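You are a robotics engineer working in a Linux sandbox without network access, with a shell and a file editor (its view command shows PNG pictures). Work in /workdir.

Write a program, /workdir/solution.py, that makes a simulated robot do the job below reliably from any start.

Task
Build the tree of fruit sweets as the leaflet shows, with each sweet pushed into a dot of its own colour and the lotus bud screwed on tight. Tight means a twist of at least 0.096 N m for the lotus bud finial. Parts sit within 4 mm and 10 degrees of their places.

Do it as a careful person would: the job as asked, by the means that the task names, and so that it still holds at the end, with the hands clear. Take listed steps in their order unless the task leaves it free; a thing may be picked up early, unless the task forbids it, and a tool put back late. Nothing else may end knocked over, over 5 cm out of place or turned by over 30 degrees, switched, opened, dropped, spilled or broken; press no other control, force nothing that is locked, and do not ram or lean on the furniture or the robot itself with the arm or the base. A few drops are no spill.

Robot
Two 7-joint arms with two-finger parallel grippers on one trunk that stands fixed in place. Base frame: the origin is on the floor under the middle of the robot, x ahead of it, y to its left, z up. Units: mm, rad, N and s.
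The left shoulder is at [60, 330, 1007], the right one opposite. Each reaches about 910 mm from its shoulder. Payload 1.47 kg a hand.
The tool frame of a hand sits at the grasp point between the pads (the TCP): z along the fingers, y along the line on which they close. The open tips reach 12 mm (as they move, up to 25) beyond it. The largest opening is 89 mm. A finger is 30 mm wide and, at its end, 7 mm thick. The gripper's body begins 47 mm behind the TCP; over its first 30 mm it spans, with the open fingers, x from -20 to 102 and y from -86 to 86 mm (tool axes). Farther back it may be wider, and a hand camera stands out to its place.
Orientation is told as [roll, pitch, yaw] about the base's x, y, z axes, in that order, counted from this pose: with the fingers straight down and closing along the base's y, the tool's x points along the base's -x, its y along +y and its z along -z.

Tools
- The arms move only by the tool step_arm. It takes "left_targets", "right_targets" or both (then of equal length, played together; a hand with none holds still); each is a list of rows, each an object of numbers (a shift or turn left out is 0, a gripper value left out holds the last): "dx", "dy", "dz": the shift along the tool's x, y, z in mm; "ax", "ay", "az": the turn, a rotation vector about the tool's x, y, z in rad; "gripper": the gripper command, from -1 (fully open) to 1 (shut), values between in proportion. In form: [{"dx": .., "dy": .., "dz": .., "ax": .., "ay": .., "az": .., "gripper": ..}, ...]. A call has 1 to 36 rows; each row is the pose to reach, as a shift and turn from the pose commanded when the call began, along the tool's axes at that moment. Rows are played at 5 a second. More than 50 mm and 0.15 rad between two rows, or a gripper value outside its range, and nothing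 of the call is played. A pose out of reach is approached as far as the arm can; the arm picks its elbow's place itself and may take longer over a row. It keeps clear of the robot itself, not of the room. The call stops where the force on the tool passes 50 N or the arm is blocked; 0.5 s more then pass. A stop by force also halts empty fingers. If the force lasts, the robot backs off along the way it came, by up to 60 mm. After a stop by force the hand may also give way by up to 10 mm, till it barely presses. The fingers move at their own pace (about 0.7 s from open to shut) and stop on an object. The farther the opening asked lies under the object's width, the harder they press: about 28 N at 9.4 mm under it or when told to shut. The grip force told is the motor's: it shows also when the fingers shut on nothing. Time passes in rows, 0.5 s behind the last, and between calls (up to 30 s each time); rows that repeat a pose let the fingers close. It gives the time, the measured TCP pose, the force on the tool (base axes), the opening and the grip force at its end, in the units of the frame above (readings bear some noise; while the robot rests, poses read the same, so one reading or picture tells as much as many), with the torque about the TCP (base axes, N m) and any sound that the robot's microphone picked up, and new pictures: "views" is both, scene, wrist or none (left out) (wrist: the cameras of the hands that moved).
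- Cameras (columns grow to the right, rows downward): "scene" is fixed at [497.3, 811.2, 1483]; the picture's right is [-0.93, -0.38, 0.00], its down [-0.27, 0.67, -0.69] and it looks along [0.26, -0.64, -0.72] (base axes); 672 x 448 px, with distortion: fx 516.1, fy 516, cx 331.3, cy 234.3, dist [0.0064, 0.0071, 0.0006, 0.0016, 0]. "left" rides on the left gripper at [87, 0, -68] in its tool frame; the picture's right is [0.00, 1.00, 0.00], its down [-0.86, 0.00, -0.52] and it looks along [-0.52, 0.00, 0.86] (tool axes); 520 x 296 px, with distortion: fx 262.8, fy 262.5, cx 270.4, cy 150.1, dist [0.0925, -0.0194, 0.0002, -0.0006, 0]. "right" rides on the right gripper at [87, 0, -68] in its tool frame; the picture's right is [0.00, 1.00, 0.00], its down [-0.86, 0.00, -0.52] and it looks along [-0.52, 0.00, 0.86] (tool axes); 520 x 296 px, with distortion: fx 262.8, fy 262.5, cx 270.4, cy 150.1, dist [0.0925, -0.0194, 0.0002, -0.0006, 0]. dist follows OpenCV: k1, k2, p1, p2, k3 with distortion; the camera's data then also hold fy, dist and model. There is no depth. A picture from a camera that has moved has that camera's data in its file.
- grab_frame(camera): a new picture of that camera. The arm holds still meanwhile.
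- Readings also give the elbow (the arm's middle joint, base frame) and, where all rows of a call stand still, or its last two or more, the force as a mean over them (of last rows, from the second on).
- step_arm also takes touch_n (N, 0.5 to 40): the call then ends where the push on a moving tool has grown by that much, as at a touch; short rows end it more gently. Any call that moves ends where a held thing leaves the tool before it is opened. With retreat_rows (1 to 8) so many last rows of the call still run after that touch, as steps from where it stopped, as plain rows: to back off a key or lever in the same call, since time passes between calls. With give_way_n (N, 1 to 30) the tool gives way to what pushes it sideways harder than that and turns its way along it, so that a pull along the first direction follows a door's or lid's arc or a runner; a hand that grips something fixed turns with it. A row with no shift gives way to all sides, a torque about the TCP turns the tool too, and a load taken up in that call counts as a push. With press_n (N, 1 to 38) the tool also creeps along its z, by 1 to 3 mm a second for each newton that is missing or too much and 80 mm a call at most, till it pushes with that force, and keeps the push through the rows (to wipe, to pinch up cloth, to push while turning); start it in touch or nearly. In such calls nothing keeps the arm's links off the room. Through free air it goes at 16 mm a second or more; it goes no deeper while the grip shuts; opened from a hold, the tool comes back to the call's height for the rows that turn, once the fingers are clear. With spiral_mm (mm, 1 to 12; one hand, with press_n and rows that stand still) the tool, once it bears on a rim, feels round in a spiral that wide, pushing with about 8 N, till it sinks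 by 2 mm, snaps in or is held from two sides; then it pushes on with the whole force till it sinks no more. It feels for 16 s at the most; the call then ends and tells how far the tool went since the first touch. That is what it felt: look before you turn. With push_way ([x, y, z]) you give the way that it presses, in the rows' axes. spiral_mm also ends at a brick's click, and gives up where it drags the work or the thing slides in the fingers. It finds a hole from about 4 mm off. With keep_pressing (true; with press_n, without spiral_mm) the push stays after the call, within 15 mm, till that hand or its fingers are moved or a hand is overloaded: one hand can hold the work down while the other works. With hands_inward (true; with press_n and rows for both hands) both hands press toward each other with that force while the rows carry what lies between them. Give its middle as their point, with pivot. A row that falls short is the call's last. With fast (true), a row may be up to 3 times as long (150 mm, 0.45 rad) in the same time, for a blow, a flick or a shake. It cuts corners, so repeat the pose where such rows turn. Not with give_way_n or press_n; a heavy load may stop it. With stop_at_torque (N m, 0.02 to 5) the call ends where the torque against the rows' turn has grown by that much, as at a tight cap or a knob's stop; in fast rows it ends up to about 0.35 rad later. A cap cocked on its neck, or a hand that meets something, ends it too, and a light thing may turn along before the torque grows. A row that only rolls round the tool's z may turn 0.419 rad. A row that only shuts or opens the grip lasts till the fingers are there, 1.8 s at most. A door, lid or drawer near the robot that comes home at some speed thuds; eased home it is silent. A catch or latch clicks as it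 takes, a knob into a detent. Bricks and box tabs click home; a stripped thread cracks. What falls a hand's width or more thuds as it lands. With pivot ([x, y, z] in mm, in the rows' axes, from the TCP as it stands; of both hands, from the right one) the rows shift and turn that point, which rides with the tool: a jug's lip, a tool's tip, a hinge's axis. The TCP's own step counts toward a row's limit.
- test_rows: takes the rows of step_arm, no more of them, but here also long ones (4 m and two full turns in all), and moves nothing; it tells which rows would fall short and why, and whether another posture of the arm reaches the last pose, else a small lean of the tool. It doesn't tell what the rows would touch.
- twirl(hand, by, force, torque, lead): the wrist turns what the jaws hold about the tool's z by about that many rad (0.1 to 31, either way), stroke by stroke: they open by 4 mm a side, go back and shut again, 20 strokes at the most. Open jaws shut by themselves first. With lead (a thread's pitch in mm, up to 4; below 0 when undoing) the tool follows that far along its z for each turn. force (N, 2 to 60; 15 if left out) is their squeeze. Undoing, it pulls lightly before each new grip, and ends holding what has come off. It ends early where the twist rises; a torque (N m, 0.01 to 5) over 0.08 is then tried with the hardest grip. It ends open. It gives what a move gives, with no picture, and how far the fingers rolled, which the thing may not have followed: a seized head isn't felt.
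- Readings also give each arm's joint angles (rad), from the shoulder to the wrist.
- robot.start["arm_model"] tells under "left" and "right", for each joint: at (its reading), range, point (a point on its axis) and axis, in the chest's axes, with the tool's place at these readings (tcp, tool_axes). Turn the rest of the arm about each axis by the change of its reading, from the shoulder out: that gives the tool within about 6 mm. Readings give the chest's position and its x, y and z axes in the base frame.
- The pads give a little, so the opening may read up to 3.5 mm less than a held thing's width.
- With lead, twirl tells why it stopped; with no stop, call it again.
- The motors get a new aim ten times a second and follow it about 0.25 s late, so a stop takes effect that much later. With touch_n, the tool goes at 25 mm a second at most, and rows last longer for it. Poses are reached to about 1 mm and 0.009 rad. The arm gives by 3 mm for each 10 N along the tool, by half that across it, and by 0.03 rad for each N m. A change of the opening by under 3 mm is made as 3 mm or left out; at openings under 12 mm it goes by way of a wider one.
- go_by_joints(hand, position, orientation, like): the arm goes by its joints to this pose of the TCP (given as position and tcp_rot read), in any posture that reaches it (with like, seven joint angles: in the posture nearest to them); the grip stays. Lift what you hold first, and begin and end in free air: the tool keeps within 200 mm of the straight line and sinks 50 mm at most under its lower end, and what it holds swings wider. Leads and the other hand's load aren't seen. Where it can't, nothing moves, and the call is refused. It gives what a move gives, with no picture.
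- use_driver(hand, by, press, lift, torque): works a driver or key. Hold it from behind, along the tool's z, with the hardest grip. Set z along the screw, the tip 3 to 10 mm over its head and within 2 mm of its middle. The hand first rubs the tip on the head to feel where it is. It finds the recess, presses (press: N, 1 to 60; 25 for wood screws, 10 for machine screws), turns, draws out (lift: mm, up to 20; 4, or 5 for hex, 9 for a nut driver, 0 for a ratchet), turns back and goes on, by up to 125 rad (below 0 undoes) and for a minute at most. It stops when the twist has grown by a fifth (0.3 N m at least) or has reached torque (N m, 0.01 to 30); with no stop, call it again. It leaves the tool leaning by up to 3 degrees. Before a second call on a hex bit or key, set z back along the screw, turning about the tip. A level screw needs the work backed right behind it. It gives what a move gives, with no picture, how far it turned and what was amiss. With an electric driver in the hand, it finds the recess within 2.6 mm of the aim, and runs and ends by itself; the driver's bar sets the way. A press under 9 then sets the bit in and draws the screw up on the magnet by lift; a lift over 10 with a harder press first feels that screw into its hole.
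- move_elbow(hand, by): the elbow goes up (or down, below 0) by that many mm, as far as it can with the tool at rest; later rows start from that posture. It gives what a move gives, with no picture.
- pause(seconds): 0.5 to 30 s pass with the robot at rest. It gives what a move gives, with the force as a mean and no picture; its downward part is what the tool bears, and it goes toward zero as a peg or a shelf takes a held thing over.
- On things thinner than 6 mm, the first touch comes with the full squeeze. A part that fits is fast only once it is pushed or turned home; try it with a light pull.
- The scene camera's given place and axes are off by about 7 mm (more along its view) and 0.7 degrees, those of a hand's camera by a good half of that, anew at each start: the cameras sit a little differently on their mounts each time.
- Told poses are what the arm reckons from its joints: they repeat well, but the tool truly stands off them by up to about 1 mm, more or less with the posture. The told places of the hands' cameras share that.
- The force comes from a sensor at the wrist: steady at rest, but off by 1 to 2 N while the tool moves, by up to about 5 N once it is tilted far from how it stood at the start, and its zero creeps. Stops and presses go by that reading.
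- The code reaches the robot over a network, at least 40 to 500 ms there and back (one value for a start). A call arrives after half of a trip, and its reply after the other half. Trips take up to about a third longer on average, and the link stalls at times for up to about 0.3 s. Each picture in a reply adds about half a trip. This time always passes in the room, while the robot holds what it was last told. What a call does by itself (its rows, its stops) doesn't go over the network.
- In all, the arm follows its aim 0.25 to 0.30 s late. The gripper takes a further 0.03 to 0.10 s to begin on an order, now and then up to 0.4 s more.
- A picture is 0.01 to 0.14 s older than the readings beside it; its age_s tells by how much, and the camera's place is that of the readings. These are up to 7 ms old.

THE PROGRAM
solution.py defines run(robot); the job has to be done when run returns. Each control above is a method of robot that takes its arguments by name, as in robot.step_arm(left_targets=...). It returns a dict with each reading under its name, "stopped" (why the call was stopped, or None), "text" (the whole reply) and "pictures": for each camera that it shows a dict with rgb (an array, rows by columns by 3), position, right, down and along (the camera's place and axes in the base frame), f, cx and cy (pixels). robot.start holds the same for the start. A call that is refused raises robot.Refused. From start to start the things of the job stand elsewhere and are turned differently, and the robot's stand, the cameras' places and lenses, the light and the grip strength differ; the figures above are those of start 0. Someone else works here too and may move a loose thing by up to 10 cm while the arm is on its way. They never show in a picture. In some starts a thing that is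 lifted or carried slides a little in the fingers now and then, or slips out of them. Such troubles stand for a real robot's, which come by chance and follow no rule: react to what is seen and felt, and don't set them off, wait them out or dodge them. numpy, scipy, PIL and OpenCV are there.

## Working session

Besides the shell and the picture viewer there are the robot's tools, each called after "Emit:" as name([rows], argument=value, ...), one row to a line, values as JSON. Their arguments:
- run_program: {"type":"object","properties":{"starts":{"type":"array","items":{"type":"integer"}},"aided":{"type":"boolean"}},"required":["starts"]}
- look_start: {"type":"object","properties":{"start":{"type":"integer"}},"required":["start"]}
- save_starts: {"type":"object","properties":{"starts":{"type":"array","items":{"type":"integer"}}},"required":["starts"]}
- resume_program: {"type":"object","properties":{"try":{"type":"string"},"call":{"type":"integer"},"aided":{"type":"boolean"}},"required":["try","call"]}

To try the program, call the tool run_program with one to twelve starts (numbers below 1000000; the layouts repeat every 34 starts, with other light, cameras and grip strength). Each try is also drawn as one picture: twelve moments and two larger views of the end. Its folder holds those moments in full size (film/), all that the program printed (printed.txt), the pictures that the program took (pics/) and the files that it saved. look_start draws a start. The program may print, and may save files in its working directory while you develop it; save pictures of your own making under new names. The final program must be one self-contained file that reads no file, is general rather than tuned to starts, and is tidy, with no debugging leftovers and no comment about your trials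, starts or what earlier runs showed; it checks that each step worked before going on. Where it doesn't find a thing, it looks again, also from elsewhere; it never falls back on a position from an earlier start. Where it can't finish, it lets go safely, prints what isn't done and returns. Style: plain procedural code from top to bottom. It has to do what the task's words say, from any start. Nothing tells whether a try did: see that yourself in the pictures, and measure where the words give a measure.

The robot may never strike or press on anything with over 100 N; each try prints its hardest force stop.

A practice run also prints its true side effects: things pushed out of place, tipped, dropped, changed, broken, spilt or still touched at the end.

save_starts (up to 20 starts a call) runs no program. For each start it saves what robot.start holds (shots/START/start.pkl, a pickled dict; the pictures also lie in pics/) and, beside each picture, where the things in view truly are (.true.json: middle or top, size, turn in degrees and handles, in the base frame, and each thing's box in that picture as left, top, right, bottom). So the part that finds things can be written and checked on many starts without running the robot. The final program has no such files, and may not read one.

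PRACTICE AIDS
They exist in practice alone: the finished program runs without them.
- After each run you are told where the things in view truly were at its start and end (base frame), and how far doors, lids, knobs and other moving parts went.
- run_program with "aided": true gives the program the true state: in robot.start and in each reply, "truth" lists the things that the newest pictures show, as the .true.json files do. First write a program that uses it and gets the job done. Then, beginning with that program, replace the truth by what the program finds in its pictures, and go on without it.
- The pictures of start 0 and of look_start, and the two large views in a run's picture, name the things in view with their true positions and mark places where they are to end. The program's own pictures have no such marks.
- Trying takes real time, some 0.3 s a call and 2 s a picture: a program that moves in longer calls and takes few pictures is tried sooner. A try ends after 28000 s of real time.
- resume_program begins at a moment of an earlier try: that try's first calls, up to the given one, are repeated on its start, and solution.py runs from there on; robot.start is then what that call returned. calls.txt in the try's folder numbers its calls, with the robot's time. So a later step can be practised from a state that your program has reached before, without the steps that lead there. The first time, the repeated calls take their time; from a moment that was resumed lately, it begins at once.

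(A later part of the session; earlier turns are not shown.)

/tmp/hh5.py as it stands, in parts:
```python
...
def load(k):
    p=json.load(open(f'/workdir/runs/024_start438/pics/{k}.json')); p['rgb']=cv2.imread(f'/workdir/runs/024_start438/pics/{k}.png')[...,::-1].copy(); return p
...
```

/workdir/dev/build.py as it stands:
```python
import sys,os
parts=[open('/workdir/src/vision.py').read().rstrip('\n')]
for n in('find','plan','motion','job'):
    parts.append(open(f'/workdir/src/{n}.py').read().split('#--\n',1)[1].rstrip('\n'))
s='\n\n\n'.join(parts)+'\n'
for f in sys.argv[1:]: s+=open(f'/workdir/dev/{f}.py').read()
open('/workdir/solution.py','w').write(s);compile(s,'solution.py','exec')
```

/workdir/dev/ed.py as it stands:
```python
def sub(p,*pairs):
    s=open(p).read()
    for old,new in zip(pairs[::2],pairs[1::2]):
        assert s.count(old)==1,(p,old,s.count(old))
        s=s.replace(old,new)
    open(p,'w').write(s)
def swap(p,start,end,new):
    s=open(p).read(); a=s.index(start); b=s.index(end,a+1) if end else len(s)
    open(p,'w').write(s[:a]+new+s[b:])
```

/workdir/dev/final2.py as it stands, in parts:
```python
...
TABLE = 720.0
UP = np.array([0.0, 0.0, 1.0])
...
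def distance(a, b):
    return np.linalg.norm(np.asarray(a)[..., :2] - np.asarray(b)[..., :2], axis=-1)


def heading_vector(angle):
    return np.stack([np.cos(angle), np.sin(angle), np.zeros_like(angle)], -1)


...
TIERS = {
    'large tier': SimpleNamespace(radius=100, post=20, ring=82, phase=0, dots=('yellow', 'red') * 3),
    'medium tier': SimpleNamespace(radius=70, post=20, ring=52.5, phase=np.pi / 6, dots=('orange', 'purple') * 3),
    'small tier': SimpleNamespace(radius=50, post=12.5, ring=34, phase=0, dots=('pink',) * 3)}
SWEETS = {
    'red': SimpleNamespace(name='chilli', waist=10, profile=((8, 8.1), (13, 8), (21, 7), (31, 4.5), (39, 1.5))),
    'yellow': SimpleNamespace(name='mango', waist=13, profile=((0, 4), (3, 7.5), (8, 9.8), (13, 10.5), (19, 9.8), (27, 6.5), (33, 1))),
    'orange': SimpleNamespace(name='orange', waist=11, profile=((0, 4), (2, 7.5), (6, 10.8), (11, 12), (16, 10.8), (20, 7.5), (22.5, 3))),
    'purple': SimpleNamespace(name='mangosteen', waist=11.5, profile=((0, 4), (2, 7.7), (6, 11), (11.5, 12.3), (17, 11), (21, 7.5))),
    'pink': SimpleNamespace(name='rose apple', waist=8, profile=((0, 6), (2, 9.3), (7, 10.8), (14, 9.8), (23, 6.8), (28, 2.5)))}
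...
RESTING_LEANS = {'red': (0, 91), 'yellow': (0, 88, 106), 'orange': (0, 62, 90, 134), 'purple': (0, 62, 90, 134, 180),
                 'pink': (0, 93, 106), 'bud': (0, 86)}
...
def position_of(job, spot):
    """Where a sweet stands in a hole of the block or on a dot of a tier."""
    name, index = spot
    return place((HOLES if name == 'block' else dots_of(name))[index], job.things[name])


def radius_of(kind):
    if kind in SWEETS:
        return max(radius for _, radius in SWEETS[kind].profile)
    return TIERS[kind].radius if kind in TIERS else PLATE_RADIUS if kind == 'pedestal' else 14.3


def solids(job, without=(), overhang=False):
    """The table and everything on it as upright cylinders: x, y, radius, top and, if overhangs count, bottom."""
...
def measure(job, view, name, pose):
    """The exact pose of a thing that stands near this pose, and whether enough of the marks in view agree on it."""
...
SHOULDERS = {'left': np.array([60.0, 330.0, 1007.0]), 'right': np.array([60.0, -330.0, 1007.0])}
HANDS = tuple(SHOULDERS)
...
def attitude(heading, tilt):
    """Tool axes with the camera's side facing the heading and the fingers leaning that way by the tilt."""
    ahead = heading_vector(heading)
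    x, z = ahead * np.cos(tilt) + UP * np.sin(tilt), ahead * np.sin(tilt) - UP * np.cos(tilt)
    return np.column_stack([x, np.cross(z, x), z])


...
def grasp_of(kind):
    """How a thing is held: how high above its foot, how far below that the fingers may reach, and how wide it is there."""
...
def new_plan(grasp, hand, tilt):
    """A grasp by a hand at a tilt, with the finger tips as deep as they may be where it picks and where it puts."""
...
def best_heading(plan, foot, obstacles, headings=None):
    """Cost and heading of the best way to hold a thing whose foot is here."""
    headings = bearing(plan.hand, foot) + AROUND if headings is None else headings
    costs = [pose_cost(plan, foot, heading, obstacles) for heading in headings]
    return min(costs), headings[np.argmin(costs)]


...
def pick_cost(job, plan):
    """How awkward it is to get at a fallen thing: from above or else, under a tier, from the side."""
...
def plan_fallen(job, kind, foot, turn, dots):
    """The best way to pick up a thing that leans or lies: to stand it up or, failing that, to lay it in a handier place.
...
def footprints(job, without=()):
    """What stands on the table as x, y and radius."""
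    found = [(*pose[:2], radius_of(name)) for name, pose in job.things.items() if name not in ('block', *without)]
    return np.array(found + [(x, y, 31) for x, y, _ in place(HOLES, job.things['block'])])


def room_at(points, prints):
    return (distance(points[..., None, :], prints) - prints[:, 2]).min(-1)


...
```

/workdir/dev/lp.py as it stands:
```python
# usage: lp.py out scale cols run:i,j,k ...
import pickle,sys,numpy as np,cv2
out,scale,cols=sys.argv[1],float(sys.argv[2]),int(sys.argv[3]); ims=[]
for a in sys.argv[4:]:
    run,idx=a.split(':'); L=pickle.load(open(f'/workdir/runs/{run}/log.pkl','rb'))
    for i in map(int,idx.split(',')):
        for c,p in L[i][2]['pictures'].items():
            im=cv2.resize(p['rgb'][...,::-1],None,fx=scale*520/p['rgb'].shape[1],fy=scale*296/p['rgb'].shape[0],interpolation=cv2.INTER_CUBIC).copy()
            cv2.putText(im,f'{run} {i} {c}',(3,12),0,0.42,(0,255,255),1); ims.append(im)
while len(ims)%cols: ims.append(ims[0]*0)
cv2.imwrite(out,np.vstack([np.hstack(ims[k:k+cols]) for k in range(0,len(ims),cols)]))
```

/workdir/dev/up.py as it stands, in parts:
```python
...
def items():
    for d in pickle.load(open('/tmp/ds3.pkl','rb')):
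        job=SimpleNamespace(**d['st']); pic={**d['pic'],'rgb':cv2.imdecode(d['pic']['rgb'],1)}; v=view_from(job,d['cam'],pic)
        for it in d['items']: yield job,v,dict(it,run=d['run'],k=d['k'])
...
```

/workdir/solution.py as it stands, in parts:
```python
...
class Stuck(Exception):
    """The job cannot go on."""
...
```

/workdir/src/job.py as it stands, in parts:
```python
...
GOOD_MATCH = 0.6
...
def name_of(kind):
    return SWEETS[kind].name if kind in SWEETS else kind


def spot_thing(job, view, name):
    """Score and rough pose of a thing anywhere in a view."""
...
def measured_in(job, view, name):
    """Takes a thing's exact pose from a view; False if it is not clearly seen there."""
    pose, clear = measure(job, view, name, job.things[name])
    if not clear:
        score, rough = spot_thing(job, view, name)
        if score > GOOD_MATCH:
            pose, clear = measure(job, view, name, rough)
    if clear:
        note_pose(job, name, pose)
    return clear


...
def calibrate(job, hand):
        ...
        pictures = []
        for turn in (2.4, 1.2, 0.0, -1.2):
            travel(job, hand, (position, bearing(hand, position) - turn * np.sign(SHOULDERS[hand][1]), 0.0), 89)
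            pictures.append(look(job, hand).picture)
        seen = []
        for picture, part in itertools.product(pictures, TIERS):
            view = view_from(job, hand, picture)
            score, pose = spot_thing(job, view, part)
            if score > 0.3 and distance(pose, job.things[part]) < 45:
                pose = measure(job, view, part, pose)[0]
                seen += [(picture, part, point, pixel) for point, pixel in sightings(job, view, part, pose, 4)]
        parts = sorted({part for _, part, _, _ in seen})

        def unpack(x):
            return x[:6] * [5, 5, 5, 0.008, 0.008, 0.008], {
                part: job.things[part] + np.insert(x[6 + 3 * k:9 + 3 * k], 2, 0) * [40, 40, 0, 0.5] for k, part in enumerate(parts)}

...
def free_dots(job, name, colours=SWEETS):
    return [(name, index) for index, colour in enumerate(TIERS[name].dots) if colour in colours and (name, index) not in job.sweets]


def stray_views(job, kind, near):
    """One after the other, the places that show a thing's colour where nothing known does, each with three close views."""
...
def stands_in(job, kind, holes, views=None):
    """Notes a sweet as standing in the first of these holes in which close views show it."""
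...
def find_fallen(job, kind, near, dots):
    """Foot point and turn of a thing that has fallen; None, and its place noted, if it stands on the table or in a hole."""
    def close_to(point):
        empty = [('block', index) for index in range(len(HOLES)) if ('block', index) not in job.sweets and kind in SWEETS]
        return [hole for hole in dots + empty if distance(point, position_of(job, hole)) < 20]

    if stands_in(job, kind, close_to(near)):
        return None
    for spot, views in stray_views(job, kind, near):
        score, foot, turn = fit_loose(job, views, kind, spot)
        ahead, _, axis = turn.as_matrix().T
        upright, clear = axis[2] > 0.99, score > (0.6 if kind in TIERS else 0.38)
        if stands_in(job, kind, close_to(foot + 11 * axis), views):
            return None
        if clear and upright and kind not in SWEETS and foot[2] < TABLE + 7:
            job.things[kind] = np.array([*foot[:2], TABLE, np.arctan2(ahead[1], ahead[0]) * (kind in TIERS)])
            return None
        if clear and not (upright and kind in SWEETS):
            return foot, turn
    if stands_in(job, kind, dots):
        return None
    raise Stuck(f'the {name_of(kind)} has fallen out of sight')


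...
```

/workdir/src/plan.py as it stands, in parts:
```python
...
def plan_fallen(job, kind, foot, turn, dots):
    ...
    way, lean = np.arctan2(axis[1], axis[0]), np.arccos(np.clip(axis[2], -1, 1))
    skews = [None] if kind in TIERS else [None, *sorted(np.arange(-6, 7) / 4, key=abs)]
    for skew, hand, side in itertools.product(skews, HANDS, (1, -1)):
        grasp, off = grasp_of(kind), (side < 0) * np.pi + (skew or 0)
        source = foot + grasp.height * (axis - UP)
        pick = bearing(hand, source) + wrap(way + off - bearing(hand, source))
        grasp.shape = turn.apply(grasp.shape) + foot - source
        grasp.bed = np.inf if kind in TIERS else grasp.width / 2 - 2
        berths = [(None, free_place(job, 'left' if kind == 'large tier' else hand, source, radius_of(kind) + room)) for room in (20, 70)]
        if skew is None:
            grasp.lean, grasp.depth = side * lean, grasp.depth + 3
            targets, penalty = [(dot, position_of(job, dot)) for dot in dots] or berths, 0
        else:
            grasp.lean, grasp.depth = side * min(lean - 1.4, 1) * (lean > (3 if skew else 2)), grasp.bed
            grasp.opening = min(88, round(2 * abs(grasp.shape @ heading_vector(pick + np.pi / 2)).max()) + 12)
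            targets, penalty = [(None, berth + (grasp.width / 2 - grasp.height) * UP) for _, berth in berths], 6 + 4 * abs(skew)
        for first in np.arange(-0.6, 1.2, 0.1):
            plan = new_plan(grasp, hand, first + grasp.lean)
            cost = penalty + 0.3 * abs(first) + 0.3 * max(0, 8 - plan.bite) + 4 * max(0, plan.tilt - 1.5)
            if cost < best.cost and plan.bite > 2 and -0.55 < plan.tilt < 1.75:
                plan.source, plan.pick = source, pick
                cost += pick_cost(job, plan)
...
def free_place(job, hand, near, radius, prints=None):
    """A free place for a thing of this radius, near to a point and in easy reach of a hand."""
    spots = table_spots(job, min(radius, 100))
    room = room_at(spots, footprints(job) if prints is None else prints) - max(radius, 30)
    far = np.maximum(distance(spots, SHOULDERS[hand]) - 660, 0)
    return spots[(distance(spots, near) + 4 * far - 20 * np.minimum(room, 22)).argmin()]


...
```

```bash
cd /workdir && python - <<'E'
import pickle
L=pickle.load(open('runs/027_start460/log.pkl','rb'))
print(len(L)); print([ (i,L[i][0]) for i in (0,1,339,340,341)])
print(L[0][2].keys())
E
python dev/lp.py /tmp/a.png 1.3 2 027_start460:340,0; cat dev/wrap.py | head -120
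```

```text
383
[(0, 'start'), (1, 'go_by_joints'), (339, 'step_arm'), (340, 'grab_frame'), (341, 'step_arm')]
dict_keys(['stopped', 'text', 'time', 'left_position', 'left_tcp_rot', 'left_force', 'left_ft_torque', 'left_gripper_width', 'left_grasp_force', 'left_joint angles', 'left_elbow', 'right_position', 'right_tcp_rot', 'right_force', 'right_ft_torque', 'right_gripper_width', 'right_grasp_force', 'right_joint angles', 'right_elbow', 'chest position', 'chest axes', 'truth', 'pictures', 'arm_model'])


# ---- development wrapper
import pickle, time, traceback, copy
np.set_printoptions(suppress=True, precision=1, linewidth=220)
LOG = []
DEV = SimpleNamespace(job=None, t0=time.time(), n=0, drop=False, fits=[])
def _truth(r):
    return r.get('truth') or []
def _state(j):
    return None if j is None else copy.deepcopy(dict(things=j.things, sweets=j.sweets, mounts=j.mounts, tree=j.tree, layout=getattr(j, 'layout', None), whites=j.whites,
        holding=j.holding and SimpleNamespace(**{k: v for k, v in vars(j.holding).items() if k != 'view'})))
class Spy:
    def __init__(s, robot): s.r = robot; s.start = robot.start; s.Refused = robot.Refused; LOG.append(('start', {}, robot.start, None))
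    def __getattr__(s, name):
        def call(**kw):
            j = DEV.job
            r = getattr(s.r, name)(**kw); DEV.n += 1
            LOG.append((name, kw, r, _state(j)))
            if name != 'grab_frame':
                h = kw.get('hand') or ('left' if 'left_targets' in kw else 'right')
                rows = kw.get(h + '_targets', [])
                print(f"  #{DEV.n} {r['time']:.1f} {h[0]} {len(rows)}", np.array(r[h + '_position']), np.degrees(r[h + '_tcp_rot']), 'F', r[h + '_force'], 'T', r[h + '_ft_torque'][2], 'w', r[h + '_gripper_width'], r[h + '_grasp_force'], 'touch' if 'touch_n' in kw else '', (r['stopped'] or '')[:90], *[l[:150] for l in r['text'].split('\n') if l.startswith(('sound', 'heard', 'micro', 'note', 'fingers rolled')) or 'out of reach' in l])
            else:
                print(f"  #{DEV.n} look", kw['camera'], *[f"[{t['name']} {t['centre']} yaw {t['yaw']} tilt {t['tilt']} foot {t['foot_top_z'][0]}]" for t in _truth(r) if t['tilt'] > 1 or j is not None and j.holding is not None and np.linalg.norm(np.array(t['centre']) - tool_pose(j, j.holding.hand)[0]) < 36])
            return r
        return call
def _trace(name, after=None):
    f = globals()[name]
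    def g(job, *a, **k):
        DEV.job = job; t0 = time.process_time()
        print(f'> {name}', *[x for x in a if isinstance(x, (str, tuple))], f'real {time.time() - DEV.t0:.0f}')
        out = f(job, *a, **k)
        DEV.cpu = time.process_time() - t0
        if after: after(job, out, *a)
        return out
    globals()[name] = g
def _cmp(job, name):
    T = _truth(LOG[-1][2]); p = job.things.get(name)
    if p is None: return ''
    if name == 'block':
        e = [np.array(min(T, key=lambda t: distance(t['centre'], position_of(job, s)))['centre'][:2]) - position_of(job, s)[:2] for s in job.sweets if s[0] == 'block' and T]
        e = [x for x in e if np.hypot(*x) < 15]
        return f'{p[:3]} {np.degrees(p[3]):.1f} err {-np.mean(e, 0) if e else None}'
    t = [t for t in T if name.split()[0] in t['name']]
    return f'{p[:3]} {np.degrees(p[3]):.1f}' + (f" err {p[:2] - t[0]['centre'][:2]} {(np.degrees(p[3]) - t[0]['yaw'] - 30) % 120 - 60:.1f} foot {t[0]['foot_top_z'][0]}" if t else '')
def _fit(job, out, views, kind, near):
    u = out[2].apply(UP); DEV.fits.append((DEV.n, kind, near))
    print(f'  = fit {kind} {out[0]:.2f} near', near, 'foot', out[1], f'way {np.degrees(np.arctan2(u[1], u[0])):.0f} lean {np.degrees(np.arccos(np.clip(u[2], -1, 1))):.0f} cpu {DEV.cpu:.1f}')
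def _pf(job, p, *a):
    print('  = plan', f'cost {p.cost:.1f} cpu {DEV.cpu:.1f}', p.cost < np.inf and f'{p.hand} pick {np.degrees(p.pick):.0f} tilt {np.degrees(p.tilt - p.lean):.0f} put {np.degrees(p.put):.0f} tilt {np.degrees(p.tilt):.0f} bite {p.bite:.1f} hold {p.hold} open {p.opening} to {p.dot} {p.target}')
for _n in ('survey', 'stand_pedestal', 'stack_tier', 'screw_bud', 'move_aside', 'approach_peg', 'find_fallen', 'put_away', 'set_down'):
    _trace(_n)
_trace('recover', lambda job, out, plan: print('  = recovered', plan.kind))
_trace('plant', lambda job, out, plan, dot: print('  = planted', out, plan.kind))
_trace('fit_loose', _fit)
_trace('plan_fallen', _pf)
_trace('calibrate', lambda job, out, hand: print('  mount', job.mounts[hand] * [1, 1, 1, 1e3, 1e3, 1e3]))
_trace('measured_in', lambda job, out, view, name: print('  =', out, _cmp(job, name)))
_trace('locate', lambda job, out, name, *a: print('  located', name, job.things[name]))
_trace('settle', lambda job, out, plan, *a: print('  = settle', out, plan.kind, plan.hand, f'tilt {np.degrees(plan.tilt):.0f}'))
_run = run
def run(robot):
    import sys, re
    out, sys.stdout = sys.stdout, open('dev.txt', 'w', buffering=1)
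    try: _run(Spy(robot))
    except Exception: traceback.print_exc(file=sys.stdout)
    finally:
        print('real', round(time.time() - DEV.t0), 'calls', DEV.n); pickle.dump(LOG, open('log.pkl', 'wb')); pickle.dump(DEV.fits, open('fits.pkl', 'wb'))
        sys.stdout = out
        print(*[l[:110] for l in open('dev.txt').read().split('\n') if re.match('Done|Not|real|Trace|\\w+Error|\\w*Refused|! ', l)][:12], sep='\n')
```

View /tmp/a.png

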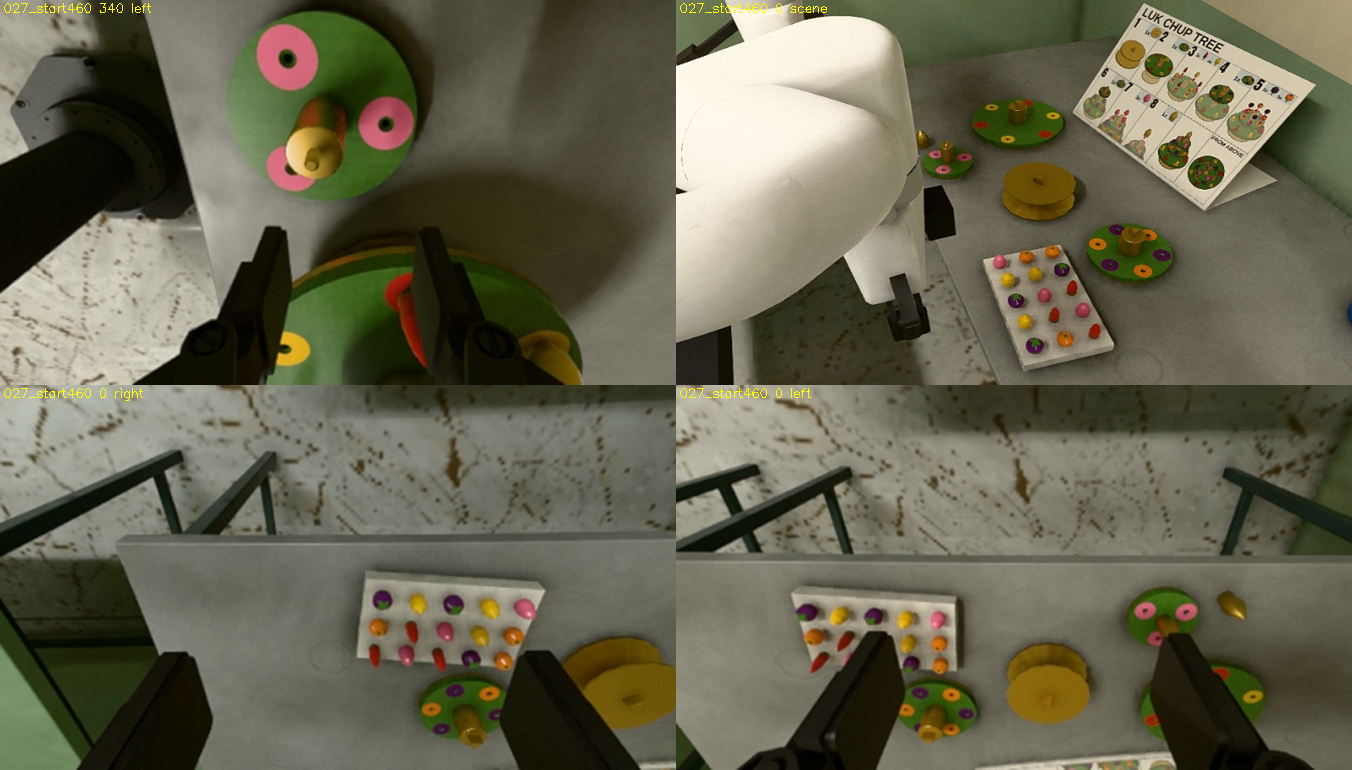

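```bash
cd /workdir && python - <<'E'
import pickle,numpy as np
np.set_printoptions(suppress=True,precision=1)
L=pickle.load(open('runs/027_start460/log.pkl','rb'))
last=None; lt=None
for i,(n,kw,r,s) in enumerate(L):
    t=[t for t in r.get('truth') or [] if 'small' in t['name']]
    if t and (lt is None or np.hypot(*(np.array(t[0]['centre'][:2])-lt))>1.5): lt=np.array(t[0]['centre'][:2]); print(i,'truth',t[0]['centre'],t[0]['yaw'])
    if s and 'small tier' in s['things']:
        p=s['things']['small tier']
        if last is None or abs(p-last).max()>0.8: print(i,n,p[:3],np.degrees(p[3])); last=p
E
```

```text
0 truth [597.0, 326.0, 756.0] -92.0
3 step_arm [597. 323. 720.] 0.6661194844401245
13 step_arm [596.7 326.5 720. ] -2.1462341913583414
53 step_arm [614.5 297.4 720. ] -60.99030098182125
341 step_arm [613.4 296.1 720. ] -61.852308135304
```

```bash
cd /workdir && cp -r src src_old6 && python - <<'E'
import sys; sys.path.insert(0,'dev')
from ed import *
sub('src/job.py', "if score > 0.3 and distance(pose, job.things[part]) < 45:", "if score > 0.3 and distance(pose, job.things[part]) < 22:",
"""    \"\"\"Takes a thing's exact pose from a view; False if it is not clearly seen there.\"\"\"
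    pose, clear = measure(job, view, name, job.things[name])
    if not clear:
        score, rough = spot_thing(job, view, name)
        if score > GOOD_MATCH:
""", """    \"\"\"Takes a thing's exact pose from a view; False if it is not clearly seen there.

    Two dots of a tier fit its mirror image as well, so a loose tier is always looked for as a whole.
    \"\"\"
    pose, clear = measure(job, view, name, job.things[name])
    if not clear or (name in TIERS and name not in job.tree):
        score, rough = spot_thing(job, view, name)
        if score > GOOD_MATCH and not (clear and distance(rough, pose) < 15):
""")
E
cat dev/ev3.py; grep -E "^(!|> (find_fallen|plan_fallen|recover)|  = (fit|plan|recov))|Not" runs/027_start453/dev.txt | cut -c1-200 | head -40;  grep -E "^(!|  = (fit|plan |recov))|Not" runs/027_start456/dev.txt | cut -c1-200 | head -40
```

```text
# offline: fit + plan_fallen on the logged falls
import pickle,sys,time; sys.path[:0]=['src']
from job import *
np.set_printoptions(suppress=True,precision=0,linewidth=220)
D=pickle.load(open('/tmp/ds2.pkl','rb')); sel=sys.argv[1:]
try: FIT=pickle.load(open('/tmp/fit3.pkl','rb'))
except Exception: FIT={}
for i in map(int,sel):
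    d=D[i]; job=SimpleNamespace(**d['st']); kind=d['kind']; job.holding=None
    if i not in FIT: FIT[i]=fit_loose(job,[view_from(job,c,p) for c,p in d['pics']],kind,d['near'])
    score,foot,turn=FIT[i]; u=turn.apply(UP); t0=time.time(); c=foot+grasp_of(kind).height*u
    dots=free_dots(job,job.tree[-1],[kind]) if kind in SWEETS else []
    p=plan_fallen(job,kind,foot,turn,dots); tr=job.things['pedestal']
    print(i,kind,c,f'way {np.degrees(np.arctan2(u[1],u[0])):.0f} lean {np.degrees(np.arccos(np.clip(u[2],-1,1))):.0f} tree {distance(c,tr):.0f} at {np.degrees(np.arctan2(*(c-tr[:3])[1::-1])):.0f} block {room_at(c,footprints(job,job.things)):.0f}',f'cost {p.cost:.1f} {time.time()-t0:.1f}s', p.cost < np.inf and f'{p.hand} pick {np.degrees(p.pick):.0f}/{np.degrees(p.tilt - p.lean):.0f} put {np.degrees(p.put):.0f}/{np.degrees(p.tilt):.0f} bite {p.bite:.1f} open {p.opening:.0f} aside {p.aside[:2]} to {p.dot or p.target}')
pickle.dump(FIT,open('/tmp/fit3.pkl','wb'))
  = planted True red
  = planted False yellow
> recover real 430
> find_fallen yellow real 430
  = fit yellow 0.70 near [654. 134. 798.] foot [658.9 142.2 801.6] way -162 lean 106 cpu 2.0
> plan_fallen yellow real 496
  = plan cost 6.7 cpu 0.7 left pick 18 tilt -0 put -138 tilt -0 bite 8.5 hold [ 0.   0.  16.5] open 33 to None [728.  288.  717.5]
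> find_fallen yellow real 564
  = fit yellow 0.66 near [744. 296. 731.] foot [721.3 281.7 734.6] way 41 lean 106 cpu 1.7
> plan_fallen yellow real 617
  = plan cost 6.2 cpu 0.5 left pick 41 tilt -0 put -3 tilt -0 bite 8.5 hold [ 0.   0.  16.5] open 33 to None [720.  296.  717.5]
> find_fallen yellow real 682
  = fit yellow 0.68 near [732. 296. 731.] foot [707.2 296.7 734.6] way -3 lean 106 cpu 1.9
> plan_fallen yellow real 732
  = plan cost 6.0 cpu 0.5 left pick -3 tilt -0 put -3 tilt -0 bite 8.5 hold [ 0.   0.  16.5] open 33 to None [720.  296.  717.5]
> find_fallen yellow real 782
  = fit yellow 0.67 near [732. 296. 731.] foot [707.6 296.5 734.6] way -3 lean 106 cpu 1.7
> plan_fallen yellow real 826
  = plan cost 6.0 cpu 0.5 left pick -3 tilt -0 put -3 tilt -0 bite 8.5 hold [ 0.   0.  16.5] open 33 to None [720.  296.  717.5]
> find_fallen yellow real 876
  = fit yellow 0.67 near [732. 296. 731.] foot [708.4 296.8 734.6] way -4 lean 106 cpu 2.0
> plan_fallen yellow real 923
  = plan cost 6.0 cpu 0.6 left pick -4 tilt -0 put -3 tilt -0 bite 8.5 hold [ 0.   0.  16.5] open 33 to None [720.  296.  717.5]
> find_fallen yellow real 979
  = fit yellow 0.67 near [732. 296. 731.] foot [707.4 296.  734.6] way -2 lean 106 cpu 1.8
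> plan_fallen yellow real 1029
  = plan cost 6.0 cpu 0.5 left pick -2 tilt -0 put -3 tilt -0 bite 8.5 hold [ 0.   0.  16.5] open 33 to None [720.  296.  717.5]
> find_fallen yellow real 1083
  = fit yellow 0.68 near [732. 296. 731.] foot [708.1 296.4 734.6] way -3 lean 106 cpu 1.6
> plan_fallen yellow real 1128
  = plan cost 6.0 cpu 0.5 left pick -3 tilt -0 put -3 tilt -0 bite 8.5 hold [ 0.   0.  16.5] open 33 to None [720.  296.  717.5]
!  the fallen mango cannot be stood up
  = planted True yellow
  = planted False red
> recover real 1332
> find_fallen red real 1332
  = fit red 0.35 near [660.  80. 798.] foot [647.9  82.9 795.1] way 11 lean 91 cpu 1.4
  = fit red 0.30 near [660.  62. 731.] foot [647.7  82.3 795.1] way 11 lean 91 cpu 1.3
  = fit red 0.41 near [684. 128. 731.] foot [647.6  82.1 795.1] way 13 lean 91 cpu 1.3
> plan_fallen red real 1511
  = fit red 0.34 near [570. 248. 731.] foot [606.2 240.1 795.1] way 155 lean 91 cpu 1.5
  = fit red 0.34 near [558. 212. 731.] foot [605.3 241.1 795.1] way 157 lean 91 cpu 1.6
!  the chilli has fallen out of sight
  = fit yellow 0.42 near [684. 248. 731.] foot [690.5 224.5 734.6] way 118 lean 106 cpu 1.6
  = plan cost 14.0 cpu 3.2 left pick 32 tilt -0 put -42 tilt -0 bite 8.5 hold [ 0.   0.  16.5] open 64 to None [744.  312.  717.5]
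  = fit yellow 0.60 near [756. 314. 731.] foot [736.8 308.2 734.6] way 47 lean 106 cpu 1.6
  = plan cost 6.2 cpu 0.5 left pick 47 tilt -0 put -1 tilt -0 bite 8.5 hold [ 0.   0.  16.5] open 33 to None [720.  320.  717.5]
  = fit yellow 0.61 near [732. 326. 731.] foot [706.3 320.4 734.6] way -3 lean 106 cpu 1.9
  = plan cost 6.0 cpu 0.6 left pick -3 tilt -0 put -1 tilt -0 bite 8.5 hold [ 0.   0.  16.5] open 33 to None [720.  320.  717.5]
  = fit yellow 0.64 near [732. 326. 731.] foot [707.2 320.2 734.6] way -2 lean 106 cpu 2.0
  = plan cost 6.0 cpu 0.5 left pick -2 tilt -0 put -1 tilt -0 bite 8.5 hold [ 0.   0.  16.5] open 33 to None [720.  320.  717.5]
  = fit yellow 0.62 near [732. 326. 731.] foot [707.9 320.5 734.6] way -3 lean 106 cpu 1.2
  = plan cost 6.0 cpu 0.5 left pick -3 tilt -0 put -1 tilt -0 bite 8.5 hold [ 0.   0.  16.5] open 33 to None [720.  320.  717.5]
  = fit yellow 0.63 near [732. 326. 731.] foot [707.5 319.9 734.6] way -0 lean 106 cpu 1.7
  = plan cost 6.0 cpu 0.5 left pick -0 tilt -0 put -1 tilt -0 bite 8.5 hold [ 0.   0.  16.5] open 33 to None [720.  320.  717.5]
  = fit yellow 0.62 near [732. 326. 731.] foot [707.7 320.8 734.6] way -3 lean 106 cpu 1.8
  = plan cost 6.0 cpu 0.5 left pick -3 tilt -0 put -1 tilt -0 bite 8.5 hold [ 0.   0.  16.5] open 33 to None [720.  320.  717.5]
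!  the fallen mango cannot be stood up
  = fit orange 0.60 near [810.  62. 731.] foot [804.5  50.2 726.3] way 29 lean 62 cpu 1.8
  = plan cost 6.4 cpu 0.5 right pick 29 tilt 57 put 3 tilt 57 bite 7.6 hold [-8.   0.  17.3] open 36 to None [ 720. -296.  721.]
  = fit orange 0.59 near [ 726. -292.  731.] foot [ 710.7 -297.1  726.3] way 4 lean 62 cpu 1.9
  = plan cost 0.0 cpu 0.6 right pick 4 tilt 0 put 42 tilt 62 bite 10.0 hold [-7.   0.  14.9] open 35 to ('medium tier', 4) [572.8 125.2 847. ]
  = recovered orange
```

```bash
cd /workdir && cat dev/ds2.py; ls -la /tmp/ds2.pkl; python - <<'E'
import pickle,sys; sys.path[:0]=['src']
from job import *
np.set_printoptions(suppress=True,precision=1,linewidth=220)
for run in (453,456):
    L=pickle.load(open(f'runs/027_start{run}/log.pkl','rb')); F=pickle.load(open(f'runs/027_start{run}/fits.pkl','rb'))
    n=[f for f in F if f[1]=='yellow'][3][0]
    job=SimpleNamespace(**L[n][3]); job.holding=None
    print(run,job.tree,{k:v[:3] for k,v in job.things.items()})
    for dot in free_dots(job,job.tree[-1],['yellow']):
        tg=position_of(job,dot); print(dot,tg)
        for hand in HANDS:
            out=[]
            for first in np.arange(-0.6,0.05,0.1):
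                g=grasp_of('yellow'); g.bed=g.width/2-2; g.lean=np.radians(106); g.depth+=3
                p=new_plan(g,hand,first+g.lean); p.source=np.array([720.,296,717.5]); p.pick=0
                out.append(f'{p.tilt:.2f} b{p.bite:.1f} pick {pick_cost(job,p):.1f} put {best_heading(p,tg,solids(job))[0]:.1f} free {best_heading(p,tg,solids(job)[:1])[0]:.1f}')
            print('  ',hand,*out,sep=' | ')
E
```

```text
import pickle,sys,glob; sys.path[:0]=['src']
from job import *
D=[]
for f in sorted(glob.glob('runs/0*/fits.pkl')):
    run=f.split('/')[1]; L=pickle.load(open(f.replace('fits','log'),'rb'))
    for n,kind,near in pickle.load(open(f,'rb')):
        ks=[k for k in range(n,0,-1) if L[k][0]=='grab_frame'][:3][::-1]; st=L[n][3]
        nm=SWEETS[kind].name if kind in SWEETS else kind.split()[0]
        T=[t for k in ks for t in L[k][2].get('truth') or [] if (t['name'].startswith(nm+' ') or nm in ('bud',) and 'bud' in t['name'])]
        job=SimpleNamespace(**st); known=[position_of(job,s) for s in job.sweets]
        T=[t for t in T if not(t['tilt']<8 and any(distance(t['centre'],p)<5 and -3<t['centre'][2]-p[2]<16 for p in known))]
        t=min(T,key=lambda t:np.linalg.norm(np.array(t['centre'])-near),default=None)
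        if t and np.linalg.norm(np.array(t['centre'])-near)>(170 if kind in TIERS else 70): t=None
        D.append(dict(run=run,n=n,kind=kind,near=near,st=st,pics=[(L[k][1]['camera'],L[k][2]['pictures'][L[k][1]['camera']]) for k in ks],first=L[0][2]['pictures'] if not isinstance(st.get('whites'),dict) else None,truth=t))
for d in D:
    f=d.pop('first')
    if f: d['st']=dict(d['st'],whites={n:table_white(p) for n,p in f.items()})
pickle.dump(D,open('/tmp/ds2.pkl','wb'))
for i,d in enumerate(D): t=d['truth']; print(i,d['run'][4:],d['n'],d['kind'],d['near'].round(),t and (t['centre'],t['yaw'],t['tilt'],t['foot_top_z']))
-rw-r--r-- 1 agent agent 406852806 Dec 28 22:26 /tmp/ds2.pkl
453 ['pedestal', 'large tier'] {'pedestal': array([595.8, 134.8, 720. ]), 'medium tier': array([823. , -99.5, 720. ]), 'small tier': array([592.9, 360.6, 720. ]), 'block': array([ 612.5, -122.9,  720. ]), 'bud': array([642., 497., 720.]), 'large tier': array([595.8, 135. , 772. ])}
('large tier', 0) [674.1 110.8 787. ]
   | left | 1.25 b-0.3 pick inf put 0.5 free 0.0 | 1.35 b0.7 pick inf put inf free 0.0 | 1.45 b2.3 pick inf put inf free 0.0 | 1.55 b3.6 pick inf put inf free 0.0 | 1.65 b5.2 pick inf put inf free 0.0 | 1.75 b6.8 pick 0.0 put inf free inf | 1.85 b8.5 pick 0.0 put inf free inf
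   | right | 1.25 b-0.3 pick inf put 0.1 free 0.0 | 1.35 b0.7 pick inf put 0.1 free 0.0 | 1.45 b2.3 pick inf put 1.0 free 0.0 | 1.55 b3.6 pick inf put inf free 0.0 | 1.65 b5.2 pick inf put inf free 0.0 | 1.75 b6.8 pick inf put inf free inf | 1.85 b8.5 pick inf put inf free inf
('large tier', 2) [577.6 215.  787. ]
   | left | 1.25 b-0.3 pick inf put 0.0 free 0.0 | 1.35 b0.7 pick inf put 0.0 free 0.0 | 1.45 b2.3 pick inf put 0.1 free 0.0 | 1.55 b3.6 pick inf put 0.1 free 0.0 | 1.65 b5.2 pick inf put inf free 0.0 | 1.75 b6.8 pick 0.0 put inf free inf | 1.85 b8.5 pick 0.0 put inf free inf
   | right | 1.25 b-0.3 pick inf put 0.1 free 0.0 | 1.35 b0.7 pick inf put 0.2 free 0.0 | 1.45 b2.3 pick inf put 0.9 free 0.0 | 1.55 b3.6 pick inf put inf free 0.0 | 1.65 b5.2 pick inf put inf free 0.0 | 1.75 b6.8 pick inf put inf free inf | 1.85 b8.5 pick inf put inf free inf
('large tier', 4) [535.6  79.3 787. ]
   | left | 1.25 b-0.3 pick inf put 0.0 free 0.0 | 1.35 b0.7 pick inf put 0.0 free 0.0 | 1.45 b2.3 pick inf put 0.1 free 0.0 | 1.55 b3.6 pick inf put 0.1 free 0.0 | 1.65 b5.2 pick inf put inf free 0.0 | 1.75 b6.8 pick 0.0 put inf free inf | 1.85 b8.5 pick 0.0 put inf free inf
   | right | 1.25 b-0.3 pick inf put 0.0 free 0.0 | 1.35 b0.7 pick inf put 0.0 free 0.0 | 1.45 b2.3 pick inf put 0.0 free 0.0 | 1.55 b3.6 pick inf put 0.0 free 0.0 | 1.65 b5.2 pick inf put inf free 0.0 | 1.75 b6.8 pick inf put inf free inf | 1.85 b8.5 pick inf put inf free inf
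456 ['pedestal', 'large tier'] {'pedestal': array([591.1, 175.5, 720. ]), 'medium tier': array([824.5, -47.6, 720. ]), 'small tier': array([590.4, 350.5, 720. ]), 'block': array([617.2, -90.1, 720. ]), 'bud': array([568.5, 489.2, 720. ]), 'large tier': array([591.2, 175.5, 772. ])}
('large tier', 0) [668.6 148.7 787. ]
   | left | 1.25 b-0.3 pick inf put 0.5 free 0.0 | 1.35 b0.7 pick inf put inf free 0.0 | 1.45 b2.3 pick inf put inf free 0.0 | 1.55 b3.6 pick inf put inf free 0.0 | 1.65 b5.2 pick inf put inf free 0.0 | 1.75 b6.8 pick 0.0 put inf free inf | 1.85 b8.5 pick 0.0 put inf free inf
   | right | 1.25 b-0.3 pick inf put 0.1 free 0.0 | 1.35 b0.7 pick inf put 0.1 free 0.0 | 1.45 b2.3 pick inf put 1.6 free 0.0 | 1.55 b3.6 pick inf put inf free 0.0 | 1.65 b5.2 pick inf put inf free 0.0 | 1.75 b6.8 pick inf put inf free inf | 1.85 b8.5 pick inf put inf free inf
('large tier', 2) [575.7 256.1 787. ]
   | left | 1.25 b-0.3 pick inf put 0.0 free 0.0 | 1.35 b0.7 pick inf put 0.0 free 0.0 | 1.45 b2.3 pick inf put 0.2 free 0.0 | 1.55 b3.6 pick inf put 0.2 free 0.0 | 1.65 b5.2 pick inf put inf free 0.0 | 1.75 b6.8 pick 0.0 put inf free inf | 1.85 b8.5 pick 0.0 put inf free inf
   | right | 1.25 b-0.3 pick inf put 0.1 free 0.0 | 1.35 b0.7 pick inf put 0.2 free 0.0 | 1.45 b2.3 pick inf put 0.9 free 0.0 | 1.55 b3.6 pick inf put inf free 0.0 | 1.65 b5.2 pick inf put inf free 0.0 | 1.75 b6.8 pick inf put inf free inf | 1.85 b8.5 pick inf put inf free inf
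('large tier', 4) [529.2 121.9 787. ]
   | left | 1.25 b-0.3 pick inf put 0.0 free 0.0 | 1.35 b0.7 pick inf put 0.0 free 0.0 | 1.45 b2.3 pick inf put 0.1 free 0.0 | 1.55 b3.6 pick inf put 0.1 free 0.0 | 1.65 b5.2 pick inf put inf free 0.0 | 1.75 b6.8 pick 0.0 put inf free inf | 1.85 b8.5 pick 0.0 put inf free inf
   | right | 1.25 b-0.3 pick inf put 0.0 free 0.0 | 1.35 b0.7 pick inf put 0.0 free 0.0 | 1.45 b2.3 pick inf put 0.0 free 0.0 | 1.55 b3.6 pick inf put 0.0 free 0.0 | 1.65 b5.2 pick inf put inf free 0.0 | 1.75 b6.8 pick inf put inf free inf | 1.85 b8.5 pick inf put inf free inf
```

```bash
cd /workdir && nproc && cat > dev/chain.py <<'E'
# offline: can every resting pose be brought into the last free dot?
import pickle,sys,copy; sys.path[:0]=['src']
from job import *
from multiprocessing import Pool
np.set_printoptions(suppress=True,precision=0,linewidth=220)
S=[]
for run in (453,454,455,456,458,459,460):
    L=pickle.load(open(f'runs/027_start{run}/log.pkl','rb'))
    for k,name in enumerate(TIERS):
        st=next((l[3] for l in L if l[3] and l[3]['tree'][-1:]==[name]),None)
        if st: S.append((run,name,st))
def case(a):
    (run,name,st),kind,lean,seed=a
    rng=np.random.default_rng(seed); job=SimpleNamespace(**copy.deepcopy(st)); job.holding=None
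    order=sorted(free_dots(job,name),key=lambda d:-distance(position_of(job,d),SHOULDERS['right']))
    mine=[d for d in order if TIERS[name].dots[d[1]]==kind]; at=mine[rng.integers(len(mine))]
    for d in order[:order.index(at)]: job.sweets[d]=TIERS[name].dots[d[1]]
    dots=free_dots(job,name,[kind])
    while True:
        c=job.things['pedestal'][:3]+rng.normal(0,110,3)*[1,1,0]
        if room_at(c,footprints(job))>12 and 560<c[0]<800: break
    way=rng.uniform(-np.pi,np.pi); lean=np.radians(lean); log=[]
    for step in range(7):
        turn=Rotation.from_rotvec(lean*heading_vector(way+np.pi/2)); axis=turn.apply(UP)
        c[2]=TABLE+radius_of(kind); foot=c-SWEETS[kind].waist*axis
        p=plan_fallen(job,kind,foot,turn,dots)
        if p.cost==np.inf: return kind,a[2],False,run,len(dots),log+[f'inf at {c}']
        log.append(f'{p.hand[0]} {c[:2]} w{np.degrees(way):.0f} l{np.degrees(lean):.0f} c{p.cost:.1f} t{p.tilt:.2f} b{p.bite:.0f}')
        if p.dot: return kind,a[2],True,run,len(dots),log
        axis=attitude(p.put,p.tilt)@attitude(p.pick,p.tilt-p.lean).T@axis
        way=np.arctan2(axis[1],axis[0]); R=np.radians(RESTING_LEANS[kind][1:]); lean=R[abs(R-np.arccos(axis[2])).argmin()]; c=np.array(p.target,float)
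    return kind,a[2],False,run,len(dots),log
A=[(s,kind,lean,i*100+j*7+int(lean)+1000*rep) for rep in range(int(sys.argv[1])) for i,s in enumerate(S) for j,kind in enumerate(dict.fromkeys(TIERS[s[1]].dots)) for lean in RESTING_LEANS[kind][1:]]
with Pool() as P: R=P.map(case,A,1)
import collections
C=collections.defaultdict(list)
for r in R: C[r[:2]].append(len(r[5])*r[2])
for k,v in C.items(): print(k,v)
for r in [r for r in R if not r[2]][:14]: print(r[:5],r[5][:2],r[5][-1])
E
export OMP_NUM_THREADS=1 OPENBLAS_NUM_THREADS=1; time python dev/chain.py 1
```

```text
2
('yellow', 88) [2, 1, 2, 2, 1, 2, 2]
('yellow', 106) [2, 0, 0, 1, 0, 0, 0]
('red', 91) [2, 0, 2, 1, 2, 1, 2]
('orange', 62) [2, 1, 2, 1, 0, 2, 1]
('orange', 90) [2, 2, 2, 1, 2, 0, 0]
('orange', 134) [3, 0, 2, 3, 2, 3, 2]
('purple', 62) [2, 1, 1, 2, 1, 1, 1]
('purple', 90) [2, 2, 2, 2, 2, 1, 0]
('purple', 134) [2, 2, 3, 3, 2, 3, 2]
('purple', 180) [3, 3, 3, 3, 3, 3, 0]
('pink', 93) [2, 1, 1, 2, 1, 0]
('pink', 106) [0, 2, 2, 0, 2, 0]
('pink', 106, False, 453, 1) ['l [739. 297.] w-110 l106 c6.5 t-0.00 b9', 'l [720. 304.] w-2 l106 c6.0 t-0.00 b9'] l [720. 304.] w-2 l106 c6.0 t-0.00 b9
('yellow', 106, False, 454, 1) ['l [679.  -4.] w-25 l106 c6.6 t0.10 b7', 'l [728. 264.] w-6 l106 c6.0 t-0.00 b8'] l [712. 264.] w-6 l106 c6.0 t-0.00 b8
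('red', 91, False, 454, 1) ['inf at [612. 234. 728.]'] inf at [612. 234. 728.]
('orange', 134, False, 454, 1) ['inf at [678.  49. 732.]'] inf at [678.  49. 732.]
('yellow', 106, False, 455, 1) ['l [686.  22.] w179 l106 c9.4 t-0.00 b8', 'l [744. 264.] w-51 l106 c6.2 t-0.00 b8'] l [712. 264.] w-6 l106 c6.0 t-0.00 b8
('pink', 106, False, 456, 3) ['l [708. 262.] w-65 l106 c7.3 t1.10 b6', 'l [720. 336.] w1 l106 c6.0 t-0.00 b9'] l [720. 336.] w1 l106 c6.0 t-0.00 b9
('yellow', 106, False, 458, 1) ['r [ 724. -104.] w160 l106 c7.0 t-0.00 b8', 'r [ 712. -232.] w54 l106 c6.2 t-0.00 b8'] r [ 712. -232.] w9 l106 c6.0 t-0.00 b8
('orange', 62, False, 458, 3) ['inf at [707. 141. 732.]'] inf at [707. 141. 732.]
('yellow', 106, False, 459, 2) ['l [770. 238.] w-70 l106 c7.2 t0.60 b6', 'l [712. 408.] w7 l106 c6.0 t-0.00 b8'] l [712. 408.] w7 l106 c6.0 t-0.00 b8
('orange', 90, False, 459, 1) ['inf at [662.  28. 732.]'] inf at [662.  28. 732.]
('pink', 93, False, 459, 2) ['inf at [633.  27. 731.]'] inf at [633.  27. 731.]
('pink', 106, False, 459, 3) ['inf at [652.  28. 731.]'] inf at [652.  28. 731.]
('yellow', 106, False, 460, 2) ['l [765. 232.] w-120 l106 c9.7 t0.10 b7', 'l [712. 432.] w-37 l106 c6.2 t-0.00 b8'] l [712. 432.] w9 l106 c6.0 t-0.00 b8
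('orange', 90, False, 460, 2) ['inf at [779. 146. 732.]'] inf at [779. 146. 732.]
real	1m34.900s
user	3m4.144s
sys	0m0.403s
```

```bash
cd /workdir && python - <<'E'
import sys; sys.path.insert(0,'dev')
from ed import *
sub('src/plan.py', "side * min(lean - 1.4, 1) * (lean > (3 if skew else 2)), grasp.bed", "side * min(lean - 1.45, 1) * (lean > (3 if skew else 1.75)), grasp.bed",
"SHOULDERS[hand]) - 660, 0)", "SHOULDERS[hand]) - 610, 0)")
E
export OMP_NUM_THREADS=1 OPENBLAS_NUM_THREADS=1; time python dev/chain.py 2
```

```text
('yellow', 88) [2, 1, 2, 2, 1, 2, 2, 2, 2, 2, 2, 1, 2, 1]
('yellow', 106) [2, 2, 3, 1, 2, 2, 2, 3, 2, 2, 2, 2, 2, 2]
('red', 91) [2, 0, 2, 1, 2, 1, 2, 2, 2, 1, 2, 2, 2, 2]
('orange', 62) [2, 1, 2, 1, 0, 2, 1, 1, 1, 2, 2, 1, 1, 1]
('orange', 90) [2, 2, 2, 1, 2, 0, 0, 2, 0, 1, 2, 2, 2, 2]
('orange', 134) [3, 0, 2, 3, 2, 3, 2, 2, 3, 2, 2, 3, 2, 0]
('purple', 62) [2, 1, 1, 2, 1, 1, 1, 2, 1, 0, 2, 1, 0, 2]
('purple', 90) [2, 2, 2, 2, 2, 1, 0, 2, 2, 2, 1, 0, 0, 1]
('purple', 134) [2, 2, 3, 3, 2, 3, 2, 3, 3, 3, 2, 3, 3, 3]
('purple', 180) [3, 3, 3, 3, 3, 3, 0, 3, 3, 3, 3, 3, 3, 3]
('pink', 93) [2, 1, 1, 2, 1, 0, 2, 2, 1, 2, 1, 0]
('pink', 106) [2, 2, 2, 2, 2, 0, 2, 0, 2, 0, 1, 1]
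('red', 91, False, 454, 1) ['inf at [612. 234. 728.]'] inf at [612. 234. 728.]
('orange', 134, False, 454, 1) ['inf at [678.  49. 732.]'] inf at [678.  49. 732.]
('orange', 62, False, 458, 3) ['inf at [707. 141. 732.]'] inf at [707. 141. 732.]
('orange', 90, False, 459, 1) ['inf at [662.  28. 732.]'] inf at [662.  28. 732.]
('pink', 93, False, 459, 2) ['inf at [633.  27. 731.]'] inf at [633.  27. 731.]
('pink', 106, False, 459, 3) ['inf at [652.  28. 731.]'] inf at [652.  28. 731.]
('orange', 90, False, 460, 2) ['inf at [779. 146. 732.]'] inf at [779. 146. 732.]
('purple', 90, False, 460, 1) ['inf at [760. 102. 732.]'] inf at [760. 102. 732.]
('purple', 180, False, 460, 1) ['inf at [768. 174. 732.]'] inf at [768. 174. 732.]
('orange', 90, False, 454, 3) ['inf at [621.   8. 732.]'] inf at [621.   8. 732.]
('pink', 106, False, 454, 2) ['l [582. 256.] w-66 l106 c7.2 t1.10 b6', 'l [584. 272.] w-6 l93 c7.0 t1.10 b6'] l [584. 272.] w-6 l93 c7.0 t1.10 b6
('purple', 62, False, 455, 2) ['inf at [711. 114. 732.]'] inf at [711. 114. 732.]
('pink', 106, False, 456, 1) ['l [573. 289.] w-121 l106 c10.9 t1.20 b5', 'l [576. 328.] w-0 l93 c7.0 t1.10 b6'] l [576. 328.] w-0 l93 c7.0 t1.10 b6
('purple', 90, False, 458, 3) ['inf at [566.  79. 732.]'] inf at [566.  79. 732.]
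real	2m55.415s
user	5m41.627s
sys	0m0.451s
```

```bash
cd /workdir && python - <<'E'
import sys; sys.path.insert(0,'dev')
from ed import *
sub('src/plan.py', "for room in (20, 70)]", "for room in (45, 75)]")
sub('src/job.py', """        return None
    for spot, views in stray_views(job, kind, near):
""", """        return None
    need = 0.6 if kind in TIERS else 0.38
    best, likeliest = 0.8 * need, None
    for spot, views in stray_views(job, kind, near):
""", "axis[2] > 0.99, score > (0.6 if kind in TIERS else 0.38)", "axis[2] > 0.99, score > need",
"""        if clear and not (upright and kind in SWEETS):
            return foot, turn
    if stands_in(job, kind, dots):
        return None
    raise Stuck(f'the {name_of(kind)} has fallen out of sight')
""", """        if score > best and not (upright and kind in SWEETS):
            best, likeliest = score, (foot, turn)
            if clear:
                return likeliest
    if stands_in(job, kind, dots):
        return None
    if not likeliest:
        raise Stuck(f'the {name_of(kind)} has fallen out of sight')
    return likeliest
""")
E
export OMP_NUM_THREADS=1 OPENBLAS_NUM_THREADS=1; time python dev/chain.py 2 | cut -c1-200; python dev/build.py; python -c "import solution"; wc solution.py
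```

```text
('yellow', 88) [2, 1, 2, 2, 1, 2, 2, 2, 2, 2, 2, 1, 2, 1]
('yellow', 106) [2, 2, 2, 1, 2, 2, 2, 3, 2, 2, 3, 2, 2, 2]
('red', 91) [2, 0, 2, 1, 2, 1, 2, 2, 2, 1, 2, 2, 2, 2]
('orange', 62) [2, 1, 2, 1, 0, 2, 1, 1, 1, 2, 2, 1, 1, 1]
('orange', 90) [2, 2, 2, 1, 2, 0, 0, 2, 0, 1, 2, 2, 2, 2]
('orange', 134) [3, 0, 2, 3, 2, 3, 2, 2, 3, 2, 2, 3, 2, 0]
('purple', 62) [2, 1, 1, 2, 1, 1, 1, 2, 1, 0, 2, 1, 0, 2]
('purple', 90) [2, 2, 2, 2, 2, 1, 0, 2, 2, 2, 1, 0, 0, 1]
('purple', 134) [2, 2, 3, 3, 2, 3, 2, 3, 3, 3, 2, 3, 3, 3]
('purple', 180) [3, 3, 3, 3, 3, 3, 0, 3, 3, 3, 3, 3, 3, 3]
('pink', 93) [2, 1, 1, 2, 1, 0, 2, 2, 1, 2, 1, 0]
('pink', 106) [2, 2, 2, 2, 2, 0, 2, 2, 2, 2, 1, 1]
('red', 91, False, 454, 1) ['inf at [612. 234. 728.]'] inf at [612. 234. 728.]
('orange', 134, False, 454, 1) ['inf at [678.  49. 732.]'] inf at [678.  49. 732.]
('orange', 62, False, 458, 3) ['inf at [707. 141. 732.]'] inf at [707. 141. 732.]
('orange', 90, False, 459, 1) ['inf at [662.  28. 732.]'] inf at [662.  28. 732.]
('pink', 93, False, 459, 2) ['inf at [633.  27. 731.]'] inf at [633.  27. 731.]
('pink', 106, False, 459, 3) ['inf at [652.  28. 731.]'] inf at [652.  28. 731.]
('orange', 90, False, 460, 2) ['inf at [779. 146. 732.]'] inf at [779. 146. 732.]
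('purple', 90, False, 460, 1) ['inf at [760. 102. 732.]'] inf at [760. 102. 732.]
('purple', 180, False, 460, 1) ['inf at [768. 174. 732.]'] inf at [768. 174. 732.]
('orange', 90, False, 454, 3) ['inf at [621.   8. 732.]'] inf at [621.   8. 732.]
('purple', 62, False, 455, 2) ['inf at [711. 114. 732.]'] inf at [711. 114. 732.]
('purple', 90, False, 458, 3) ['inf at [566.  79. 732.]'] inf at [566.  79. 732.]
('purple', 62, False, 459, 2) ['inf at [773. 103. 732.]'] inf at [773. 103. 732.]
('purple', 90, False, 459, 2) ['inf at [761. 109. 732.]'] inf at [761. 109. 732.]
 1459  9506 72407 solution.py
real	2m59.842s
user	5m46.667s
sys	0m0.418s
```

```bash
cd /workdir && cp solution.py dev/final2.py
```

```text
(no output)
```

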